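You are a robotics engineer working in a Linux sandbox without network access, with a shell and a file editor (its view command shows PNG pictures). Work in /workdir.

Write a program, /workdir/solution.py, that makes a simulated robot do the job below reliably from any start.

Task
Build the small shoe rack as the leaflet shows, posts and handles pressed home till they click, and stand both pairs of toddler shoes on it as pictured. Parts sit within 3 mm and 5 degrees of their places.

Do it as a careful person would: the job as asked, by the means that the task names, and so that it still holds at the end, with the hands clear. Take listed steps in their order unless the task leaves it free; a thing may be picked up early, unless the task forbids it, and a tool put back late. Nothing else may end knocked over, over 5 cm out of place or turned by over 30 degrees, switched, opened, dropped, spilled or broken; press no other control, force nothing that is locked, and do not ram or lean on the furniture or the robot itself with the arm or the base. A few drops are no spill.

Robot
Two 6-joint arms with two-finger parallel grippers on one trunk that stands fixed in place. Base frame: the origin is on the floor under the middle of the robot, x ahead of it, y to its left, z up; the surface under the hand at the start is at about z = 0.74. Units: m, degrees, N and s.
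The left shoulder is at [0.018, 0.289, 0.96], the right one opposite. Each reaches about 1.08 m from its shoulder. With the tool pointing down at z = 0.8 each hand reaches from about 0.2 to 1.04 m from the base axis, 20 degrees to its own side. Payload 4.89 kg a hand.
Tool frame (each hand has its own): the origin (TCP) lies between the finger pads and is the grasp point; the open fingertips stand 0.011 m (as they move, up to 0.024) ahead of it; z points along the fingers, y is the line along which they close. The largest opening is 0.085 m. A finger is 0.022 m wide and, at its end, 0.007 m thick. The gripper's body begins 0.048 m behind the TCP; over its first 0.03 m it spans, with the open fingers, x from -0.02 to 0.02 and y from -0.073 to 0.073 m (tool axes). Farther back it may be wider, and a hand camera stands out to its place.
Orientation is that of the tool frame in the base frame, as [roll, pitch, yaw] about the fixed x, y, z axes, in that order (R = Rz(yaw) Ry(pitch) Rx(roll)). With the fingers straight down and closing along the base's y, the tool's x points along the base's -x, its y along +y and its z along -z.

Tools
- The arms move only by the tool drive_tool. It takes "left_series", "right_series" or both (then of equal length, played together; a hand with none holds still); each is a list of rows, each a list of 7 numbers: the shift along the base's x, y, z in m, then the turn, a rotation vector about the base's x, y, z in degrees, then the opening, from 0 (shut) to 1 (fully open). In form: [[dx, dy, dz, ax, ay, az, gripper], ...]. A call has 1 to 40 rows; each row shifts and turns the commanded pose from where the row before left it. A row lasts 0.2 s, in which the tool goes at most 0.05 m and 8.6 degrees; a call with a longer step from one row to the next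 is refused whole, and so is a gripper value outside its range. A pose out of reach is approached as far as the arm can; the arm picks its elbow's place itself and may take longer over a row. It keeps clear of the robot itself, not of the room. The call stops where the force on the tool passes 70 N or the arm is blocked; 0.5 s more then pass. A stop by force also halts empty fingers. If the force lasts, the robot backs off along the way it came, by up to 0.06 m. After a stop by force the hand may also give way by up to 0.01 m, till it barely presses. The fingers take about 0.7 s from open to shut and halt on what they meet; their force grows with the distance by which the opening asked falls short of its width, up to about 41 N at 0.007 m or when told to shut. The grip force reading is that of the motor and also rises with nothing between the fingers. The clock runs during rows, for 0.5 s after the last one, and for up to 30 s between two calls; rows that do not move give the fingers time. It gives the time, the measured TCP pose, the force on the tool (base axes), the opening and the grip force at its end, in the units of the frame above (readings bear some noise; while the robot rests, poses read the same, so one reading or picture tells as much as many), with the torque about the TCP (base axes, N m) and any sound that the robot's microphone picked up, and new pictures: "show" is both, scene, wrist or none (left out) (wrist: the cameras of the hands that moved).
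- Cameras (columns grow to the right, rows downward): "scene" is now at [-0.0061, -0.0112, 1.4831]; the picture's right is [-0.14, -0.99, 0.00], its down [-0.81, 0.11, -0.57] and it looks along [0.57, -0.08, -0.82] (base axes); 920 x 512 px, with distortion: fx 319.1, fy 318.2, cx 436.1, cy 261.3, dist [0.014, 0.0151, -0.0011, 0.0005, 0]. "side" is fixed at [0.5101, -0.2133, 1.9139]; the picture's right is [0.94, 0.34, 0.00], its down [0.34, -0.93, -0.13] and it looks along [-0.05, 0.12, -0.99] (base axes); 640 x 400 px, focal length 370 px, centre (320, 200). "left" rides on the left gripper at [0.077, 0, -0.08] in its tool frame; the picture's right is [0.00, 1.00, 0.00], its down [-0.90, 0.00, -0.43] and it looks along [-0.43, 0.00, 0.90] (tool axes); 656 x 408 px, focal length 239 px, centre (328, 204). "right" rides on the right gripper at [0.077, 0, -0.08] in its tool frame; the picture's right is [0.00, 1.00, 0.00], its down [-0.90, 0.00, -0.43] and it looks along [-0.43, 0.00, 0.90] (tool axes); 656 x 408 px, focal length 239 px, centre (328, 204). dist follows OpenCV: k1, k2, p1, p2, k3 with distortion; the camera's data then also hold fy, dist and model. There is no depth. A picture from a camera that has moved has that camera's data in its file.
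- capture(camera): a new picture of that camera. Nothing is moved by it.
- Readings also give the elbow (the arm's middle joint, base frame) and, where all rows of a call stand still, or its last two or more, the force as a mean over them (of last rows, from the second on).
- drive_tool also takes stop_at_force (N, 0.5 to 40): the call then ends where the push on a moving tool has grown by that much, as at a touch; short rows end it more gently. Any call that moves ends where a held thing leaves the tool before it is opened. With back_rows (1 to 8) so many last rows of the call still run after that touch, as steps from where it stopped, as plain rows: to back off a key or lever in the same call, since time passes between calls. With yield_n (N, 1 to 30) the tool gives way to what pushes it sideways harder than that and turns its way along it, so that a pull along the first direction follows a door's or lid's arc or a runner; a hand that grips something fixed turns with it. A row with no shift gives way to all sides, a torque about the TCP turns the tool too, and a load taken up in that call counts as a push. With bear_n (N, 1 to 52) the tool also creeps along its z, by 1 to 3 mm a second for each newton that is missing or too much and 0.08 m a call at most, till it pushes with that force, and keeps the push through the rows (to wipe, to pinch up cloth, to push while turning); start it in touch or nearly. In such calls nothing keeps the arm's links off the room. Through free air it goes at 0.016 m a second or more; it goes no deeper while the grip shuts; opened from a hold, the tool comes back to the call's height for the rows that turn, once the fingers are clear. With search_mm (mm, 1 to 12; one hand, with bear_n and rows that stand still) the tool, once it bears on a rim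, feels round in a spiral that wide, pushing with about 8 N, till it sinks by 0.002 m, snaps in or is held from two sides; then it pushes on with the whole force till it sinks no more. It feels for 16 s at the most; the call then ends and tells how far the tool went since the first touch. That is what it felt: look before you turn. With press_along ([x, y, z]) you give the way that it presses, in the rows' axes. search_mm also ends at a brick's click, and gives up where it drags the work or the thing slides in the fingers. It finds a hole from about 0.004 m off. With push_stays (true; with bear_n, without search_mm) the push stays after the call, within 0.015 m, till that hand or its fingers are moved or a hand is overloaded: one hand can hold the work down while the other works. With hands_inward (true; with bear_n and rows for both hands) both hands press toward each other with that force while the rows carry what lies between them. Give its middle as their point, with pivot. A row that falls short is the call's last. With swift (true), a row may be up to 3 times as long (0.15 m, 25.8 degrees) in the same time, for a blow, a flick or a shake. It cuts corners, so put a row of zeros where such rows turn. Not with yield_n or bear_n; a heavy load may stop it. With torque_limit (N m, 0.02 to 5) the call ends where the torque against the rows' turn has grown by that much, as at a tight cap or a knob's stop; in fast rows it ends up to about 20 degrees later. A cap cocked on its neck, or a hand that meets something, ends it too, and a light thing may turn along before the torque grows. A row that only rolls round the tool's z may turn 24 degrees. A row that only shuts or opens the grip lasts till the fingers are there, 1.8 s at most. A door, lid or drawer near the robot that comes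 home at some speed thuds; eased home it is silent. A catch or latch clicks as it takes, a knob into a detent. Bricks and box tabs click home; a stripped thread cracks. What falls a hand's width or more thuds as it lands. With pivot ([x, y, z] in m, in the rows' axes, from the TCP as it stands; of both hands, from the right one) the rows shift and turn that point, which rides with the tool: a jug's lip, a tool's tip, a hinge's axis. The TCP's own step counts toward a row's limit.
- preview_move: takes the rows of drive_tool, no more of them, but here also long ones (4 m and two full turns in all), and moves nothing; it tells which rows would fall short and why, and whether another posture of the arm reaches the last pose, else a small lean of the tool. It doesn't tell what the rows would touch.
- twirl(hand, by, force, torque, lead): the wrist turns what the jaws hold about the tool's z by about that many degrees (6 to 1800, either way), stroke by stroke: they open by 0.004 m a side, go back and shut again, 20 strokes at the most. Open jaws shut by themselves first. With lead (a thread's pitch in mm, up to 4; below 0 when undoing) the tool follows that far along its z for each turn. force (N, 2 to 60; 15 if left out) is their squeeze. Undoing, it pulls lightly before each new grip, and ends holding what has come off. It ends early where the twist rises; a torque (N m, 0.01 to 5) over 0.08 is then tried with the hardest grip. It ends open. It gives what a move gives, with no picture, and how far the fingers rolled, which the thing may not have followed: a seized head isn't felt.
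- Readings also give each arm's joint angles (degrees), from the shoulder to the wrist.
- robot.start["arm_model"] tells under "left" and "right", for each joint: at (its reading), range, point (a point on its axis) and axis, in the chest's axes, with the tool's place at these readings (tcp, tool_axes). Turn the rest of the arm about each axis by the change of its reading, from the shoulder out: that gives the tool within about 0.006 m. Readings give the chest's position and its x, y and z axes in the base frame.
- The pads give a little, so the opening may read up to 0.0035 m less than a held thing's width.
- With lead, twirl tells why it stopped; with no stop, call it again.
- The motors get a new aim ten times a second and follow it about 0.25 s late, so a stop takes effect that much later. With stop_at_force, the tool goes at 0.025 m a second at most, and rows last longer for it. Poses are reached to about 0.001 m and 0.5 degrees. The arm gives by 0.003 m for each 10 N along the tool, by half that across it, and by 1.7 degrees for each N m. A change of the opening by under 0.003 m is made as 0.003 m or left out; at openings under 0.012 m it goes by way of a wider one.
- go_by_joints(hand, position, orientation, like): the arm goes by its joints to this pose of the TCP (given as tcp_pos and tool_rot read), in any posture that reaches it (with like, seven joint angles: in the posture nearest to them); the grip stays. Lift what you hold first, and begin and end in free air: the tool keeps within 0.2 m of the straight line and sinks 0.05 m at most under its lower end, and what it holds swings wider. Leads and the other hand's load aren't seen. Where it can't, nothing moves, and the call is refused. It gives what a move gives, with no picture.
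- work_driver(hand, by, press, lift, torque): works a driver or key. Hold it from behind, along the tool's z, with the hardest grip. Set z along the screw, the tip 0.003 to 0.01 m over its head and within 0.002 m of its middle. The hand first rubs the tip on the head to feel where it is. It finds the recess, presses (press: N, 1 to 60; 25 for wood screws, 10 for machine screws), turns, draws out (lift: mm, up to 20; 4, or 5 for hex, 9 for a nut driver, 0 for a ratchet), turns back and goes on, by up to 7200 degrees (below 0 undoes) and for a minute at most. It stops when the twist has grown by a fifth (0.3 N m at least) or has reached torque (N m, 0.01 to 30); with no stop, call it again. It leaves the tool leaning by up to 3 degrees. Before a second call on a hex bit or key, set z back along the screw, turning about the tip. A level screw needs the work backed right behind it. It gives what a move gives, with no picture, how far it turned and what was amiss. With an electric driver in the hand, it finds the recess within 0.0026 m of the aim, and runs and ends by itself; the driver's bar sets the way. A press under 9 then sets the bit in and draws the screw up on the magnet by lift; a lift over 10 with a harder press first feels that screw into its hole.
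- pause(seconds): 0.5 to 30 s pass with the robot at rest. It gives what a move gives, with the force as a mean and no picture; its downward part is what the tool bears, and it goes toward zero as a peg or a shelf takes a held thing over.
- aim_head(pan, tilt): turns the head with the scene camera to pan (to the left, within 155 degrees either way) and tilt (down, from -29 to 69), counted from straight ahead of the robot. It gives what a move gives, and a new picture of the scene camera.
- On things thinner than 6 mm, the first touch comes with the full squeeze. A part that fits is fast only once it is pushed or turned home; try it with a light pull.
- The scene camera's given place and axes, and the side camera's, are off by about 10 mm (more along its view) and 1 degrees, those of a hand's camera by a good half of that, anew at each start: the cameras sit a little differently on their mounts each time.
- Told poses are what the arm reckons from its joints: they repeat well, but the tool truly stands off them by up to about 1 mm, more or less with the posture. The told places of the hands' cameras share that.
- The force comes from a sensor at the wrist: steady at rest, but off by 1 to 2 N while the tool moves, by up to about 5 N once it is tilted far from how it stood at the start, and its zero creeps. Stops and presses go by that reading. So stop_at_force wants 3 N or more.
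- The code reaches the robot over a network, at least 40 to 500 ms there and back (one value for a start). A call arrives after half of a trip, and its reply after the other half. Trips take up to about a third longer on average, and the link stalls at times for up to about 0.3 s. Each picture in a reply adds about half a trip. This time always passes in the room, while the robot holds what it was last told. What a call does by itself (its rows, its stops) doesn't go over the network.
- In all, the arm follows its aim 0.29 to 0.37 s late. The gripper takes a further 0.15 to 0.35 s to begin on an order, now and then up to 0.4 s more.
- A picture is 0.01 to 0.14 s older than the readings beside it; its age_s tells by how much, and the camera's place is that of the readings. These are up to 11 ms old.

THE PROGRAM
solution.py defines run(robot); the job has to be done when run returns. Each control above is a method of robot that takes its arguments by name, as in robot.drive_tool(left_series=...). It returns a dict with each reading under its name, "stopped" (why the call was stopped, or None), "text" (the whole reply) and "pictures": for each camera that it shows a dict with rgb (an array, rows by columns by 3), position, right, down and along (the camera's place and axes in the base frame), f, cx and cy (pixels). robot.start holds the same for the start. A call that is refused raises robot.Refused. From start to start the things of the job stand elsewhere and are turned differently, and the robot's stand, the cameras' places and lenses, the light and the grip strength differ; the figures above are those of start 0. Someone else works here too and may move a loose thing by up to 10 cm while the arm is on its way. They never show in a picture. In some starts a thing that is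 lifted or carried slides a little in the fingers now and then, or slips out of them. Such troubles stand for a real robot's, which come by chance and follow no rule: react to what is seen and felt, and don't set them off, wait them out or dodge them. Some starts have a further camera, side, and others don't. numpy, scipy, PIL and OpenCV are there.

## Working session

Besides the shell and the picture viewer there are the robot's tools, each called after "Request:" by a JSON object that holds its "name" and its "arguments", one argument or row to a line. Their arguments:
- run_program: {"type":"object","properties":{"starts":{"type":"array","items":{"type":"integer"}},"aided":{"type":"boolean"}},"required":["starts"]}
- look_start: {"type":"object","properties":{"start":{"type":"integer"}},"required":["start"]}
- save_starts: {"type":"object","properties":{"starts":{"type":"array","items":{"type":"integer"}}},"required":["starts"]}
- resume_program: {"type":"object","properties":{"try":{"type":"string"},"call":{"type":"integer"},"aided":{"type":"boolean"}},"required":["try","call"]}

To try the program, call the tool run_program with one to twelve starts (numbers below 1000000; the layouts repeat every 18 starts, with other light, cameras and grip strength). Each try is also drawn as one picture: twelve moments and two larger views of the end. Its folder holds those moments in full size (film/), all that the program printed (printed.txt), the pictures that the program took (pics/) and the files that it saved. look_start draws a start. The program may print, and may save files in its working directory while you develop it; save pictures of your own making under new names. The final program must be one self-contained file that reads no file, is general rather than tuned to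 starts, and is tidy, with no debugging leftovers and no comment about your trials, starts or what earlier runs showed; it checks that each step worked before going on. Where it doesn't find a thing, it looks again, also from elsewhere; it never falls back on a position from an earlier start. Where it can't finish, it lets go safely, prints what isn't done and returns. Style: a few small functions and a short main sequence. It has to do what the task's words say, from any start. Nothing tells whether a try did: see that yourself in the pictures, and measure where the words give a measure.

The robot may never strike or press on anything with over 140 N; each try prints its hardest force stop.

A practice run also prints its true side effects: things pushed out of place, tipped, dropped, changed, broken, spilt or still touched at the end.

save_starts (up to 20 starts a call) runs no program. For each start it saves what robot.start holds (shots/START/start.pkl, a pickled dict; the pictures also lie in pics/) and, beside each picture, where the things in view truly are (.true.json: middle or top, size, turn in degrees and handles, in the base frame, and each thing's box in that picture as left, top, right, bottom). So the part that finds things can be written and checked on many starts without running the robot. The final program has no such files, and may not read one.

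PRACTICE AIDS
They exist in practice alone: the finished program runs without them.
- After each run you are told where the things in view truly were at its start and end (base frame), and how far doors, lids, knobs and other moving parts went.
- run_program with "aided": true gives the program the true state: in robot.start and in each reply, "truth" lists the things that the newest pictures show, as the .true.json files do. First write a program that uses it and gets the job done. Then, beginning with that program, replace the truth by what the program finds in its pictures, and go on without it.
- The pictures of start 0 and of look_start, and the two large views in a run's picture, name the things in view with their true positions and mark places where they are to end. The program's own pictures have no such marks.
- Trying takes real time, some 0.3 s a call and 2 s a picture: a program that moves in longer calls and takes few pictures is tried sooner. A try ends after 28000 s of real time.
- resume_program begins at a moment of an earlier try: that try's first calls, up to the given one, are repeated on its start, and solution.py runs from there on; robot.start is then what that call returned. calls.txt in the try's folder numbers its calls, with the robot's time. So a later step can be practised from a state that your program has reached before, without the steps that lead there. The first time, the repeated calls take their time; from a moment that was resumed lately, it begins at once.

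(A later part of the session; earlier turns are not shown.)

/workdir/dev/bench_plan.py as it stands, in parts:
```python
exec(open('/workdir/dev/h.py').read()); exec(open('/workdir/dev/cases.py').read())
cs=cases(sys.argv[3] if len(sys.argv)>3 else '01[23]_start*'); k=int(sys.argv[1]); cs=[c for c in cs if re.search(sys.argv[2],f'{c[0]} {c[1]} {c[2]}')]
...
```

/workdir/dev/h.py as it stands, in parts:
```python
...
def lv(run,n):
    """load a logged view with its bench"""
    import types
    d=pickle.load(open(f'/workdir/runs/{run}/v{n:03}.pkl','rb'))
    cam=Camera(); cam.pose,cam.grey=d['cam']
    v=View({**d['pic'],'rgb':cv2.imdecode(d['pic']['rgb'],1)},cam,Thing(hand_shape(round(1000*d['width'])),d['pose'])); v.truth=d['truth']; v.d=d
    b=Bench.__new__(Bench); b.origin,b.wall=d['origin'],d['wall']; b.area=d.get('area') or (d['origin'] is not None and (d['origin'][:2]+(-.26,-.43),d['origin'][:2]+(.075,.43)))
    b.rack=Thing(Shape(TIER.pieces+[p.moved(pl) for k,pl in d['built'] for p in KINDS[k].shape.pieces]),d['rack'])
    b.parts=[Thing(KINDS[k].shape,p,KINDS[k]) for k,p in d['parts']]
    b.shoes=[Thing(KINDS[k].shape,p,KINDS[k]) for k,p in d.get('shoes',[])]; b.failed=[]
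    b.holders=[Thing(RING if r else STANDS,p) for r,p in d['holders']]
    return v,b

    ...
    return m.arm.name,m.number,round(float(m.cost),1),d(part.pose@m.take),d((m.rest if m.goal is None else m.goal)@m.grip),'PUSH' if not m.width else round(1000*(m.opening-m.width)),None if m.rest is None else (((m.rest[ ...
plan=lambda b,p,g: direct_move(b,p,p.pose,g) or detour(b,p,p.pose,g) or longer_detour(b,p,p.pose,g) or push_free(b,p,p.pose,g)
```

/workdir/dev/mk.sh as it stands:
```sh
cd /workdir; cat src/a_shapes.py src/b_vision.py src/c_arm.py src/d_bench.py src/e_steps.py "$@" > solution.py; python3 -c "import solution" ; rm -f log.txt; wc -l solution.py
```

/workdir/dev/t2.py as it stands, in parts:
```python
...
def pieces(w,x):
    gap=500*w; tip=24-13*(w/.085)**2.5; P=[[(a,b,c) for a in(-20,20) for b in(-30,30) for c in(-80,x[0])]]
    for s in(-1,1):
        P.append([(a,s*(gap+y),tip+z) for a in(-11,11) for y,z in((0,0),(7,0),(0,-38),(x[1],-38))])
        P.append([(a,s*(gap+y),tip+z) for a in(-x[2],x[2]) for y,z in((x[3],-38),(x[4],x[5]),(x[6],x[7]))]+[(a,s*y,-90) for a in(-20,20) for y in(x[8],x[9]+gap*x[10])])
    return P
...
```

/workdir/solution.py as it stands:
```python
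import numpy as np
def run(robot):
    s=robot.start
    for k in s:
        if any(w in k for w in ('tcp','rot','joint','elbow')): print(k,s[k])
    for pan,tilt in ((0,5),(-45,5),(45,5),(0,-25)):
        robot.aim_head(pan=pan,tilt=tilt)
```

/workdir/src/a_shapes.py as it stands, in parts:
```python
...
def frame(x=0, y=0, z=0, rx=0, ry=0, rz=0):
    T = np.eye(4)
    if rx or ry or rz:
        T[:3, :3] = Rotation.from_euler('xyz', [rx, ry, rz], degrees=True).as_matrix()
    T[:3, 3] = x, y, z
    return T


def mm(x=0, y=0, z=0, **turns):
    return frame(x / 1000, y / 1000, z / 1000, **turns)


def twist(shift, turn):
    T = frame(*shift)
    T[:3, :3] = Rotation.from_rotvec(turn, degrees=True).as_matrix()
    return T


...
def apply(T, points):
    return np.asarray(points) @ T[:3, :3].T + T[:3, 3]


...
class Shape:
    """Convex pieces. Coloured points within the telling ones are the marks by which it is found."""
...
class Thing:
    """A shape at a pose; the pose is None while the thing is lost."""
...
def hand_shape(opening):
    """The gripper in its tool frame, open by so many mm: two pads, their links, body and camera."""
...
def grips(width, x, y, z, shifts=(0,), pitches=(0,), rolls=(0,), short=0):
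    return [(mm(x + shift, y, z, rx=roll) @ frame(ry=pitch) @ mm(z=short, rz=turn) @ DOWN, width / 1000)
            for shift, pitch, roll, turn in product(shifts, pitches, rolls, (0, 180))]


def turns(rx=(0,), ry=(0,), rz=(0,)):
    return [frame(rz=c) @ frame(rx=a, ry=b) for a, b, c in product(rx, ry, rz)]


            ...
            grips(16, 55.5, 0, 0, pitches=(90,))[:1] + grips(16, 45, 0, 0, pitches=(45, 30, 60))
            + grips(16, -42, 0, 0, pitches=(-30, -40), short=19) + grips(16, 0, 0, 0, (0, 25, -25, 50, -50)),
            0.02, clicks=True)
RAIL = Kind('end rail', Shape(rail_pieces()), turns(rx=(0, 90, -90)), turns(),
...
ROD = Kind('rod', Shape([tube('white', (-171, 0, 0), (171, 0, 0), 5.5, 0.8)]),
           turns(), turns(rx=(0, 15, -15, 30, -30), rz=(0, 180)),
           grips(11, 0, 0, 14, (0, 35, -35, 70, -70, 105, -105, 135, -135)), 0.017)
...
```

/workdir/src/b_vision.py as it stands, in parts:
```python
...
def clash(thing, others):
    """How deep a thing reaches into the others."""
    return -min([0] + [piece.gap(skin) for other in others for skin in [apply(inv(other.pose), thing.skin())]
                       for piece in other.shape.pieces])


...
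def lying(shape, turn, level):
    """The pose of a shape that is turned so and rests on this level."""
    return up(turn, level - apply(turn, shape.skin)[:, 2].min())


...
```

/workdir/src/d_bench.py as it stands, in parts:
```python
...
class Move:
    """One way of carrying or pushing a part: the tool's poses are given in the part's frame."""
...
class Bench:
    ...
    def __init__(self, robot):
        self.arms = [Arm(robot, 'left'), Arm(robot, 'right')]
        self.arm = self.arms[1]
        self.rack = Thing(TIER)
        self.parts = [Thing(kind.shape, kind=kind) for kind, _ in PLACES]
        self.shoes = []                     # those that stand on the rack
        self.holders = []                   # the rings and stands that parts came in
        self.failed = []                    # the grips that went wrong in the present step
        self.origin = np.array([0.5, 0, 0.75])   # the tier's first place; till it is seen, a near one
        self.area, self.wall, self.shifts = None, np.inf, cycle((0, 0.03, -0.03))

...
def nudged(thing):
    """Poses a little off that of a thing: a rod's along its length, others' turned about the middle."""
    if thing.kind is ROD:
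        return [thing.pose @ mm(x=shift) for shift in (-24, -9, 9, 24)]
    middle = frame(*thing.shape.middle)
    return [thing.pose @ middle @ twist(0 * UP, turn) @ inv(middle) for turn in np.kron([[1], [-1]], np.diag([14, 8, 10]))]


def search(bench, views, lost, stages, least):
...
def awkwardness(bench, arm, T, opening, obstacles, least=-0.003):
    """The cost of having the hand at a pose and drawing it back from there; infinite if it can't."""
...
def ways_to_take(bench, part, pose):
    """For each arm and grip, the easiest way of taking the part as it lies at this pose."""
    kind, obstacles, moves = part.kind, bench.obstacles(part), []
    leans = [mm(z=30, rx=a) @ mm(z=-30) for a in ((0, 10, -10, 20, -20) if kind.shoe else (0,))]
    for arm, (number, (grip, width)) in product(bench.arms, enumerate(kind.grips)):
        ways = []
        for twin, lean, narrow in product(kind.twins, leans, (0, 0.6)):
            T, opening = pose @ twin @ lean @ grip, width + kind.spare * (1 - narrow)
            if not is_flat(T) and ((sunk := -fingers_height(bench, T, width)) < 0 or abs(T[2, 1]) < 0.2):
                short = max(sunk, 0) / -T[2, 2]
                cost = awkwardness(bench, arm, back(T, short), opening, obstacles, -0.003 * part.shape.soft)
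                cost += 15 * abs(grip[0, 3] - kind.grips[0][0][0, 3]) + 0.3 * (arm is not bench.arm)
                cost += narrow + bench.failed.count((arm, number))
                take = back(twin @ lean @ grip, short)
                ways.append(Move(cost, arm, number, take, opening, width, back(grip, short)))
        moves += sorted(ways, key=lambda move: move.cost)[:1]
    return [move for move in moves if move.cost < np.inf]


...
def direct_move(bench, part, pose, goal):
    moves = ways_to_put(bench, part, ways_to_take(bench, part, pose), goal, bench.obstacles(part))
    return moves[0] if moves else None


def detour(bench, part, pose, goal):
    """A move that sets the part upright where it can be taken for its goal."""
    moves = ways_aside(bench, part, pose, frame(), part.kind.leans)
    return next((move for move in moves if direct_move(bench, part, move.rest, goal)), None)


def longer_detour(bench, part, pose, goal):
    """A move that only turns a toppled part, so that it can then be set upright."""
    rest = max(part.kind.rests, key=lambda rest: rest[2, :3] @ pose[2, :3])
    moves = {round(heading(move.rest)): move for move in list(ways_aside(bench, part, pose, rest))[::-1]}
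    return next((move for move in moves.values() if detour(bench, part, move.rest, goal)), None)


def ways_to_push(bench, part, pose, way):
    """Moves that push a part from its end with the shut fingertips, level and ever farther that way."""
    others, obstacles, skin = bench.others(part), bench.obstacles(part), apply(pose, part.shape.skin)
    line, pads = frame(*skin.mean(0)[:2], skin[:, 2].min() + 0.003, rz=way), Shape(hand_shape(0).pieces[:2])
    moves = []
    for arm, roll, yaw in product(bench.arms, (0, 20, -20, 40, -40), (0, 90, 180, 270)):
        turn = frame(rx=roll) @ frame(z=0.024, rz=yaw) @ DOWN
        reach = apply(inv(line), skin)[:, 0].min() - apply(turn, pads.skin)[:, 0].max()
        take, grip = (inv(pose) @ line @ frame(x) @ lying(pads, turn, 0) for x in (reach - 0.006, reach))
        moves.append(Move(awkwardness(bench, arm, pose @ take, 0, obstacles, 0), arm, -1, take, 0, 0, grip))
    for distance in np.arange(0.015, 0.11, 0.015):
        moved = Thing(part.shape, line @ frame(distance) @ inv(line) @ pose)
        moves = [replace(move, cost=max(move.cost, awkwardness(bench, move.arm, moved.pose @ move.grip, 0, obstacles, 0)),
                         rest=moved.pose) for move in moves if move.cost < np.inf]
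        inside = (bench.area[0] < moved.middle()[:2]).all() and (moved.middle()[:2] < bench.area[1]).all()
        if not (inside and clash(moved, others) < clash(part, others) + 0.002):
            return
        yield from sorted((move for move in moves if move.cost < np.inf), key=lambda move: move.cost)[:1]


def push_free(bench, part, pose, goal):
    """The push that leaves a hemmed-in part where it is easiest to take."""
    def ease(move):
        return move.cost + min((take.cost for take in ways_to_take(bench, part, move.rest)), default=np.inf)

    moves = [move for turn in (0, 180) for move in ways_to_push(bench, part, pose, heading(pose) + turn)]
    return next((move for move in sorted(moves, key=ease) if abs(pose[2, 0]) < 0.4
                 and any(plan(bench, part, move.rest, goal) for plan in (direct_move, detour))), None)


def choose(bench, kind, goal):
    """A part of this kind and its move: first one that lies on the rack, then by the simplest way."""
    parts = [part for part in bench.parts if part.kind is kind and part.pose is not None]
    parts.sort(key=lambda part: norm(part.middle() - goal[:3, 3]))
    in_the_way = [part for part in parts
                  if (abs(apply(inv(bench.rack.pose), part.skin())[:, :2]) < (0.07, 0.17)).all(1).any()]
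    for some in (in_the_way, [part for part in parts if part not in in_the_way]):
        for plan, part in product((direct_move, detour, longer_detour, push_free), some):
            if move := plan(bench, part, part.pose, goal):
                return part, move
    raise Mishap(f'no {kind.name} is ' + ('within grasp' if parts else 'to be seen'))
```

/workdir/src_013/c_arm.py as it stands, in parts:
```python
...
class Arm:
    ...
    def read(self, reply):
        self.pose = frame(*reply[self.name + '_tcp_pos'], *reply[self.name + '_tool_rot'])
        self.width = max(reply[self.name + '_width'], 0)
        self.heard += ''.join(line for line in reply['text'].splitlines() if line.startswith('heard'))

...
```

```bash
cd /workdir; python3 - <<'E'
p='src/a_shapes.py'; s=open(p).read()
s=s.replace("""            + grips(16, -42, 0, 0, pitches=(-30, -40), short=19) + grips(16, 0, 0, 0, (0, 25, -25, 50, -50)),
            0.02, clicks=True)""","""            + grips(16, -42, 0, 0, pitches=(-30, -40), short=19)
            + grips(16, 0, 0, 0, (0, 25, -25, 50, -50), short=16), 0.02, clicks=True)""")
s=s.replace("turns(rx=(0, 15, -15, 30, -30), rz=(0, 180))","turns(rx=(0, 9, -9, 18, -18, 30, -30), rz=(0, 180))")
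open(p,'w').write(s)
p='src/d_bench.py'; s=open(p).read()
s=s.replace("""        self.failed = []                    # the grips that went wrong in the present step
""","""        self.failed = []                    # the grips that went wrong in the present step
        self.brush = 0                      # how far the fingers may brush things as they take a part
""")
s=s.replace("""    leans = [mm(z=30, rx=a) @ mm(z=-30) for a in ((0, 10, -10, 20, -20) if kind.shoe else (0,))]
""","""    leans = [mm(z=30, rx=a) @ mm(z=-30) for a in ((0, 10, -10, 20, -20) if kind.shoe else (0,))]
    least = -bench.brush - 0.003 * part.shape.soft
""")
s=s.replace("opening, obstacles, -0.003 * part.shape.soft)","opening, obstacles, least)")
s=s.replace("""    for some in (in_the_way, [part for part in parts if part not in in_the_way]):
""","""    for some, bench.brush in product((in_the_way, [p for p in parts if p not in in_the_way]), (0, 0.003)):
""")
open(p,'w').write(s)
p='dev/h.py'; s=open(p).read()
s=s.replace("b.failed=[]","b.failed=[]; b.brush=0")
s=s.replace("plan=lambda b,p,g: direct_move(b,p,p.pose,g) or detour(b,p,p.pose,g) or longer_detour(b,p,p.pose,g) or push_free(b,p,p.pose,g)","""def plan(b,p,g):
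    for b.brush in (0,.003):
        if m:=direct_move(b,p,p.pose,g) or detour(b,p,p.pose,g) or longer_detour(b,p,p.pose,g) or push_free(b,p,p.pose,g): return m""")
open(p,'w').write(s)
E
cat dev/bench_search.py
(OMP_NUM_THREADS=1 timeout 560 python3 dev/bench_plan.py 0 . > /tmp/p0.txt 2>&1 &  OMP_NUM_THREADS=1 timeout 560 python3 dev/bench_plan.py 1 . > /tmp/p1.txt 2>&1; wait); sort /tmp/p0.txt /tmp/p1.txt
```

```text
exec(open('/workdir/dev/h.py').read()); exec(open('/workdir/dev/cases.py').read())
cs=cases(sys.argv[3] if len(sys.argv)>3 else '01[23]_start*'); k=int(sys.argv[1]); cs=[c for c in cs if re.search(sys.argv[2],f'{c[0]} {c[1]} {c[2]}')]
for c in cs[k::2]:
    views,b,sus,t=load_case(*c[:3]); sus.pose=None; t0=time.time()
    search_all(b,views); dt=time.time()-t0
    tag=f"{c[0][2:].replace('_start','_')} {c[1]} {c[2][-7:]} r{c[3]} {dt:.0f}s"
    if sus.pose is None: print(tag,'LOST',t and t['tilt'],flush=True); continue
    o=b.others(sus); cl={v:v.clues(o+[Thing(LEAFLET,frame(*b.origin))]) for v in views}
    e=norm(sus.middle()-t['centre']-(0,0,.002))*1000 if t else 0
    print(tag,'BAD' if e>5 else 'ok',f"e{e:.0f} s{support(views,sus,o):.2f} f{filling(cl,sus):.2f} tilt {angle(sus.pose[:3,0 if sus.kind is POST else 2],UP):.0f}/{t and t['tilt']}",flush=True)
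    pickle.dump(sus.pose,open(f'/workdir/v/found_{c[0]}_{c[1]}.pkl','wb'))
3_20 34 post [-37. 225.   8.] 1s ('left', 4, 5.4, 'l30y15', 'l60y60', 20, None)
3_20 34 post [-37. 225.   8.] 6s ('left', 19, 0.7, 'l0y15', 'l0y-45', 20, (([-48., 399.,  8.]), -45, 0))
3_21 39 nd rail [-196.  196.   13.] 4s ('left', 25, 3.6, 'l0y-24', 'l66y-45', 18, (([-228., 135.,  0.]), 135, 24))
3_22 23 post [  8. 190.   8.] 7s ('left', -1, 2.0, 'l20y2', 'l20y2', 'PUSH', (([ 38., 191.,  8.]), -178, False))
3_22 23 post [  8. 190.   8.] 7s ('left', -1, 2.0, 'l20y2', 'l20y2', 'PUSH', (([ 38., 191.,  8.]), 2, False))
3_24 160 al shoe [-236.    0.   21.] 5s ('right', -1, 0.6, 'l0y-39', 'l0y-39', 'PUSH', (([-220., -28.,  37.]), 51, False))
3_24 26 post [-79. 102.  24.] 19s ('left', 17, 1.3, 'l17y-108', 'l0y0', 8, (([-80., 358.,  8.]), 0, 0))
3_24 26 post [-79. 102.  24.] 2s ('left', 5, 5.2, 'l43y72', 'l30y-0', 20, None)
3_27 79 handle [  -2. -243.   16.] 2s ('right', 25, 2.9, 'l2y-1', 'l62y45', 15, (([ -88., -293.,  0.]), 45, 20))
3_28 136 al shoe [101.  31.  60.] 1s None
3_28 98 handle [-193. -210.   10.] 3s ('right', 27, 3.7, 'l7y6', 'l75y45', 15, (([-210., -164.,  0.]), -135, 20))
3_29 175 al shoe [ -29. -116.  176.] 4s ('right', 12, 5.3, 'l10y-35', 'l65y45', 22, (([-213., -146.,  -2.]), 45, 25))
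3_29 32 post [-133.  -73.    8.] 0s ('right', 3, 6.6, 'l30y-27', 'l60y-0', 8, None)
3_29 32 post [-133.  -73.    8.] 3s ('left', 20, 2.2, 'l0y-27', 'l0y90', 8, (([-107., -12.,  8.]), -90, 0))
3_30 34 post [-131.   92.    8.] 10s ('left', 16, 0.5, 'l0y12', 'l0y-0', 20, (([-49., 358.,  8.]), 180, 0))
3_30 34 post [-131.   92.    8.] 9s ('left', 13, -0.2, 'l0y12', 'l0y-0', 20, (([-109., 358.,  8.]), 0, 0))
3_30 80 post [-105. -156.   14.] 4s ('left', 14, 1.2, 'l4y-48', 'l0y-0', 20, (([-49., 358.,  8.]), 180, 0))
3_30 80 post [-105. -156.   14.] 4s ('left', 15, 2.0, 'l4y-48', 'l0y-0', 20, (([-109., 358.,  8.]), 0, 0))
3_31 40 post [ -17. -231.   22.] 7s ('right', 17, 1.2, 'l11y-53', 'l0y90', 20, (([-103., -14.,  8.]), 90, 0))
3_31 40 post [ -17. -231.   22.] 8s ('right', 14, 1.6, 'l11y-53', 'l0y-90', 20, (([-103., -14.,  8.]), 90, 0))
```

```bash
cd /workdir; python3 - <<'E'
p='src/d_bench.py'; s=open(p).read()
a=s.index("def ways_to_push"); b=s.index("def push_free")
s=s[:a]+'''def overhang(bench, thing):
    """How far a thing reaches out of the area in which the parts were laid out."""
    (low, high), outline = bench.area, thing.skin()[:, :2]
    return max(0, (low - outline).max(), (outline - high).max())


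def ways_to_push(bench, part, pose, way):
    """Moves that push a part from its end with the shut fingertips, level and ever farther that way."""
    others, obstacles, skin = bench.others(part), bench.obstacles(part), apply(pose, part.shape.skin)
    line, pads = frame(*skin.mean(0)[:2], skin[:, 2].min() + 0.003, rz=way), Shape(hand_shape(0).pieces[:2])
    moves = []
    for arm, roll, yaw in product(bench.arms, (0, 20, -20, 40, -40), (0, 90, 180, 270)):
        turn = frame(rx=roll) @ frame(z=0.024, rz=yaw) @ DOWN
        reach = apply(inv(line), skin)[:, 0].min() - apply(turn, pads.skin)[:, 0].max()
        take, grip = (inv(pose) @ line @ frame(x) @ lying(pads, turn, 0) for x in (reach - 0.006, reach))
        moves.append(Move(awkwardness(bench, arm, pose @ take, 0, obstacles, 0), arm, -1, take, 0, 0, grip))
    for distance in np.arange(0.015, 0.11, 0.015):
        moved = Thing(part.shape, line @ frame(distance) @ inv(line) @ pose)
        if any(harm(moved) > harm(part) + 0.002
               for harm in (lambda thing: clash(thing, others), lambda thing: overhang(bench, thing))):
            return
        for move in moves:
            move.cost = max(move.cost, awkwardness(bench, move.arm, moved.pose @ move.grip, 0, obstacles, 0))
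        moves = sorted((move for move in moves if move.cost < np.inf), key=lambda move: move.cost)
        yield from (replace(move, rest=moved.pose) for move in moves[:1])


'''+s[b:]
s=s.replace('''    """Poses a little off that of a thing: a rod's along its length, others' turned about the middle."""
    if thing.kind is ROD:
        return [thing.pose @ mm(x=shift) for shift in (-24, -9, 9, 24)]
    middle = frame(*thing.shape.middle)
    return [thing.pose @ middle @ twist(0 * UP, turn) @ inv(middle) for turn in np.kron([[1], [-1]], np.diag([14, 8, 10]))]
''','''    """Poses a little off that of a thing: a rod's along its length, others' turned about the middle."""
    if thing.kind is ROD:
        return [thing.pose @ mm(x=shift) for shift in (-24, -9, 9, 24)]
    middle = frame(*thing.shape.middle)
    return [thing.pose @ middle @ twist(0 * UP, sign * turn) @ inv(middle)
            for sign, turn in product((1, -1), np.diag([14, 8, 10]))]
''')
open(p,'w').write(s)
E
(OMP_NUM_THREADS=1 timeout 570 python3 dev/bench_search.py 0 . > /tmp/p0.txt 2>&1 &  OMP_NUM_THREADS=1 timeout 570 python3 dev/bench_search.py 1 . > /tmp/p1.txt 2>&1; wait); sort /tmp/p0.txt /tmp/p1.txt | awk '{printf "%s; ", $0} END {print ""}'
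```

```text
3_20 23 post r4 4s ok e1 s0.93 f0.49 tilt 0/0; 3_20 34 post r9 13s ok e1 s0.94 f0.87 tilt 90/90; 3_21 39 nd rail r7 26s ok e1 s0.96 f0.87 tilt 90/90; 3_22 23 post r15 10s ok e2 s0.94 f0.80 tilt 90/90; 3_23 32 post r3 5s ok e0 s0.93 f0.67 tilt 0/0; 3_23 43 nd rail r12 5s ok e1 s0.95 f0.85 tilt 11/12; 3_23 63 rod r15 20s ok e4 s0.93 f0.76 tilt 32/32; 3_23 78 rod r3 5s BAD e297 s0.98 f0.84 tilt 0/32; 3_23 90 rod r3 6s BAD e336 s0.98 f0.78 tilt 0/32; 3_24 110 handle r6 4s ok e0 s0.98 f0.73 tilt 0/None; 3_24 121 handle r4 4s ok e0 s0.97 f0.76 tilt 0/None; 3_24 132 nk shoe r9 6s ok e2 s0.88 f0.69 tilt 2/0; 3_24 144 nk shoe r3 4s ok e1 s0.92 f0.45 tilt 10/11; 3_24 160 al shoe r15 29s ok e0 s0.96 f0.24 tilt 118/118; 3_24 26 post r15 10s ok e4 s0.94 f0.84 tilt 107/107; 3_24 50 nd rail r9 5s ok e2 s0.95 f0.89 tilt 10/10; 3_24 62 nd rail r9 5s ok e2 s0.97 f0.88 tilt 0/0; 3_24 82 rod r4 5s ok e1 s0.97 f0.80 tilt 0/0; 3_24 98 rod r4 5s ok e1 s0.98 f0.78 tilt 0/0; 3_25 43 rod r15 20s ok e3 s0.95 f0.54 tilt 29/38; 3_25 51 rod r4 6s BAD e289 s0.98 f0.83 tilt 0/37; 3_26 107 handle r4 5s ok e0 s0.98 f0.79 tilt 0/None; 3_26 118 handle r4 4s ok e0 s0.95 f0.80 tilt 0/None; 3_26 129 nk shoe r4 8s ok e2 s0.84 f0.66 tilt 1/0; 3_26 141 nk shoe r7 8s ok e1 s0.82 f0.54 tilt 1/0; 3_26 153 al shoe r9 57s ok e4 s0.81 f0.51 tilt 2/0; 3_26 169 al shoe r7 4s ok e2 s0.83 f0.58 tilt 2/0; 3_26 23 post r4 4s ok e2 s0.87 f0.66 tilt 0/0; 3_26 43 nd rail r4 5s ok e2 s0.93 f0.86 tilt 0/0; 3_26 59 rod r9 7s ok e2 s0.98 f0.75 tilt 2/0; 3_26 71 rod r9 6s ok e4 s0.97 f0.74 tilt 0/137; 3_27 107 nk shoe r3 59s BAD e5 s0.73 f0.56 tilt 7/12; 3_27 119 nk shoe r3 5s ok e3 s0.87 f0.57 tilt 2/0; 3_27 135 al shoe r5 5s ok e1 s0.82 f0.50 tilt 2/0; 3_27 35 nd rail r4 7s ok e2 s0.84 f0.84 tilt 0/0; 3_27 55 rod r6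 6s ok e1 s0.97 f0.84 tilt 0/0; 3_27 79 handle r15 5s ok e0 s0.93 f0.75 tilt 84/None; 3_28 120 nk shoe r6 7s ok e1 s0.88 f0.64 tilt 1/0; 3_28 136 al shoe r15 82s BAD e54 s0.71 f0.16 tilt 83/10; 3_28 26 post r4 5s ok e1 s0.96 f0.76 tilt 0/0; 3_28 47 nd rail r3 5s ok e1 s0.98 f0.86 tilt 0/0; 3_28 63 rod r4 6s ok e0 s0.98 f0.85 tilt 0/0; 3_28 83 rod r5 6s ok e1 s0.98 f0.81 tilt 0/90; 3_28 98 handle r3 4s ok e0 s0.98 f0.82 tilt 102/None; 3_29 111 handle r3 5s ok e0 s0.98 f0.77 tilt 0/None; 3_29 122 handle r12 23s ok e0 s0.94 f0.66 tilt 0/None; 3_29 140 nk shoe r12 68s ok e2 s0.67 f0.76 tilt 1/0; 3_29 159 nk shoe r7 5s ok e3 s0.83 f0.56 tilt 3/0; 3_29 175 al shoe r15 78s ok e0 s0.78 f0.72 tilt 100/102; 3_29 32 post r5 10s ok e1 s0.96 f0.89 tilt 90/90; 3_29 55 nd rail r4 5s ok e1 s0.97 f0.86 tilt 0/0; 3_29 67 rod r3 6s ok e0 s0.98 f0.85 tilt 0/0; 3_29 79 rod r7 8s ok e2 s0.98 f0.80 tilt 1/2; 3_29 91 rod r4 6s ok e1 s0.97 f0.81 tilt 0/0; 3_30 23 post r3 4s ok e1 s0.93 f0.66 tilt 0/0; 3_30 34 post r5 12s ok e1 s0.94 f0.85 tilt 90/90; 3_30 80 post r7 9s ok e1 s0.93 f0.85 tilt 94/95; 3_31 26 post r4 5s ok e2 s0.94 f0.71 tilt 2/0; 3_31 40 post r9 12s ok e0 s0.94 f0.80 tilt 79/77; 
```

```bash
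cd /workdir; sh dev/mk.sh dev/log.py; (OMP_NUM_THREADS=1 timeout 560 python3 dev/mock.py 5 > /tmp/m0.txt 2>&1 & OMP_NUM_THREADS=1 timeout 560 python3 dev/mock.py 13 > /tmp/m1.txt 2>&1; wait); tail -n 6 /tmp/m0.txt /tmp/m1.txt | cut -c1-400; grep -c MOVE /tmp/mock5/log.txt /tmp/mock13/log.txt; grep -E "MISHAP|END|survey|Error" /tmp/mock5/log.txt /tmp/mock13/log.txt | cut -c1-200
```

```text
1411 solution.py
==> /tmp/m0.txt <==
[]
placed 17 of 17; sim 459 real 75

==> /tmp/m1.txt <==
[]
placed 17 of 17; sim 475 real 76
/tmp/mock5/log.txt:17
/tmp/mock13/log.txt:17
/tmp/mock5/log.txt:[33 t63]   survey 15 lost []
/tmp/mock5/log.txt:[262 t459] END cpu 75
/tmp/mock13/log.txt:[33 t62]   survey 15 lost []
/tmp/mock13/log.txt:[260 t475] END cpu 76
```

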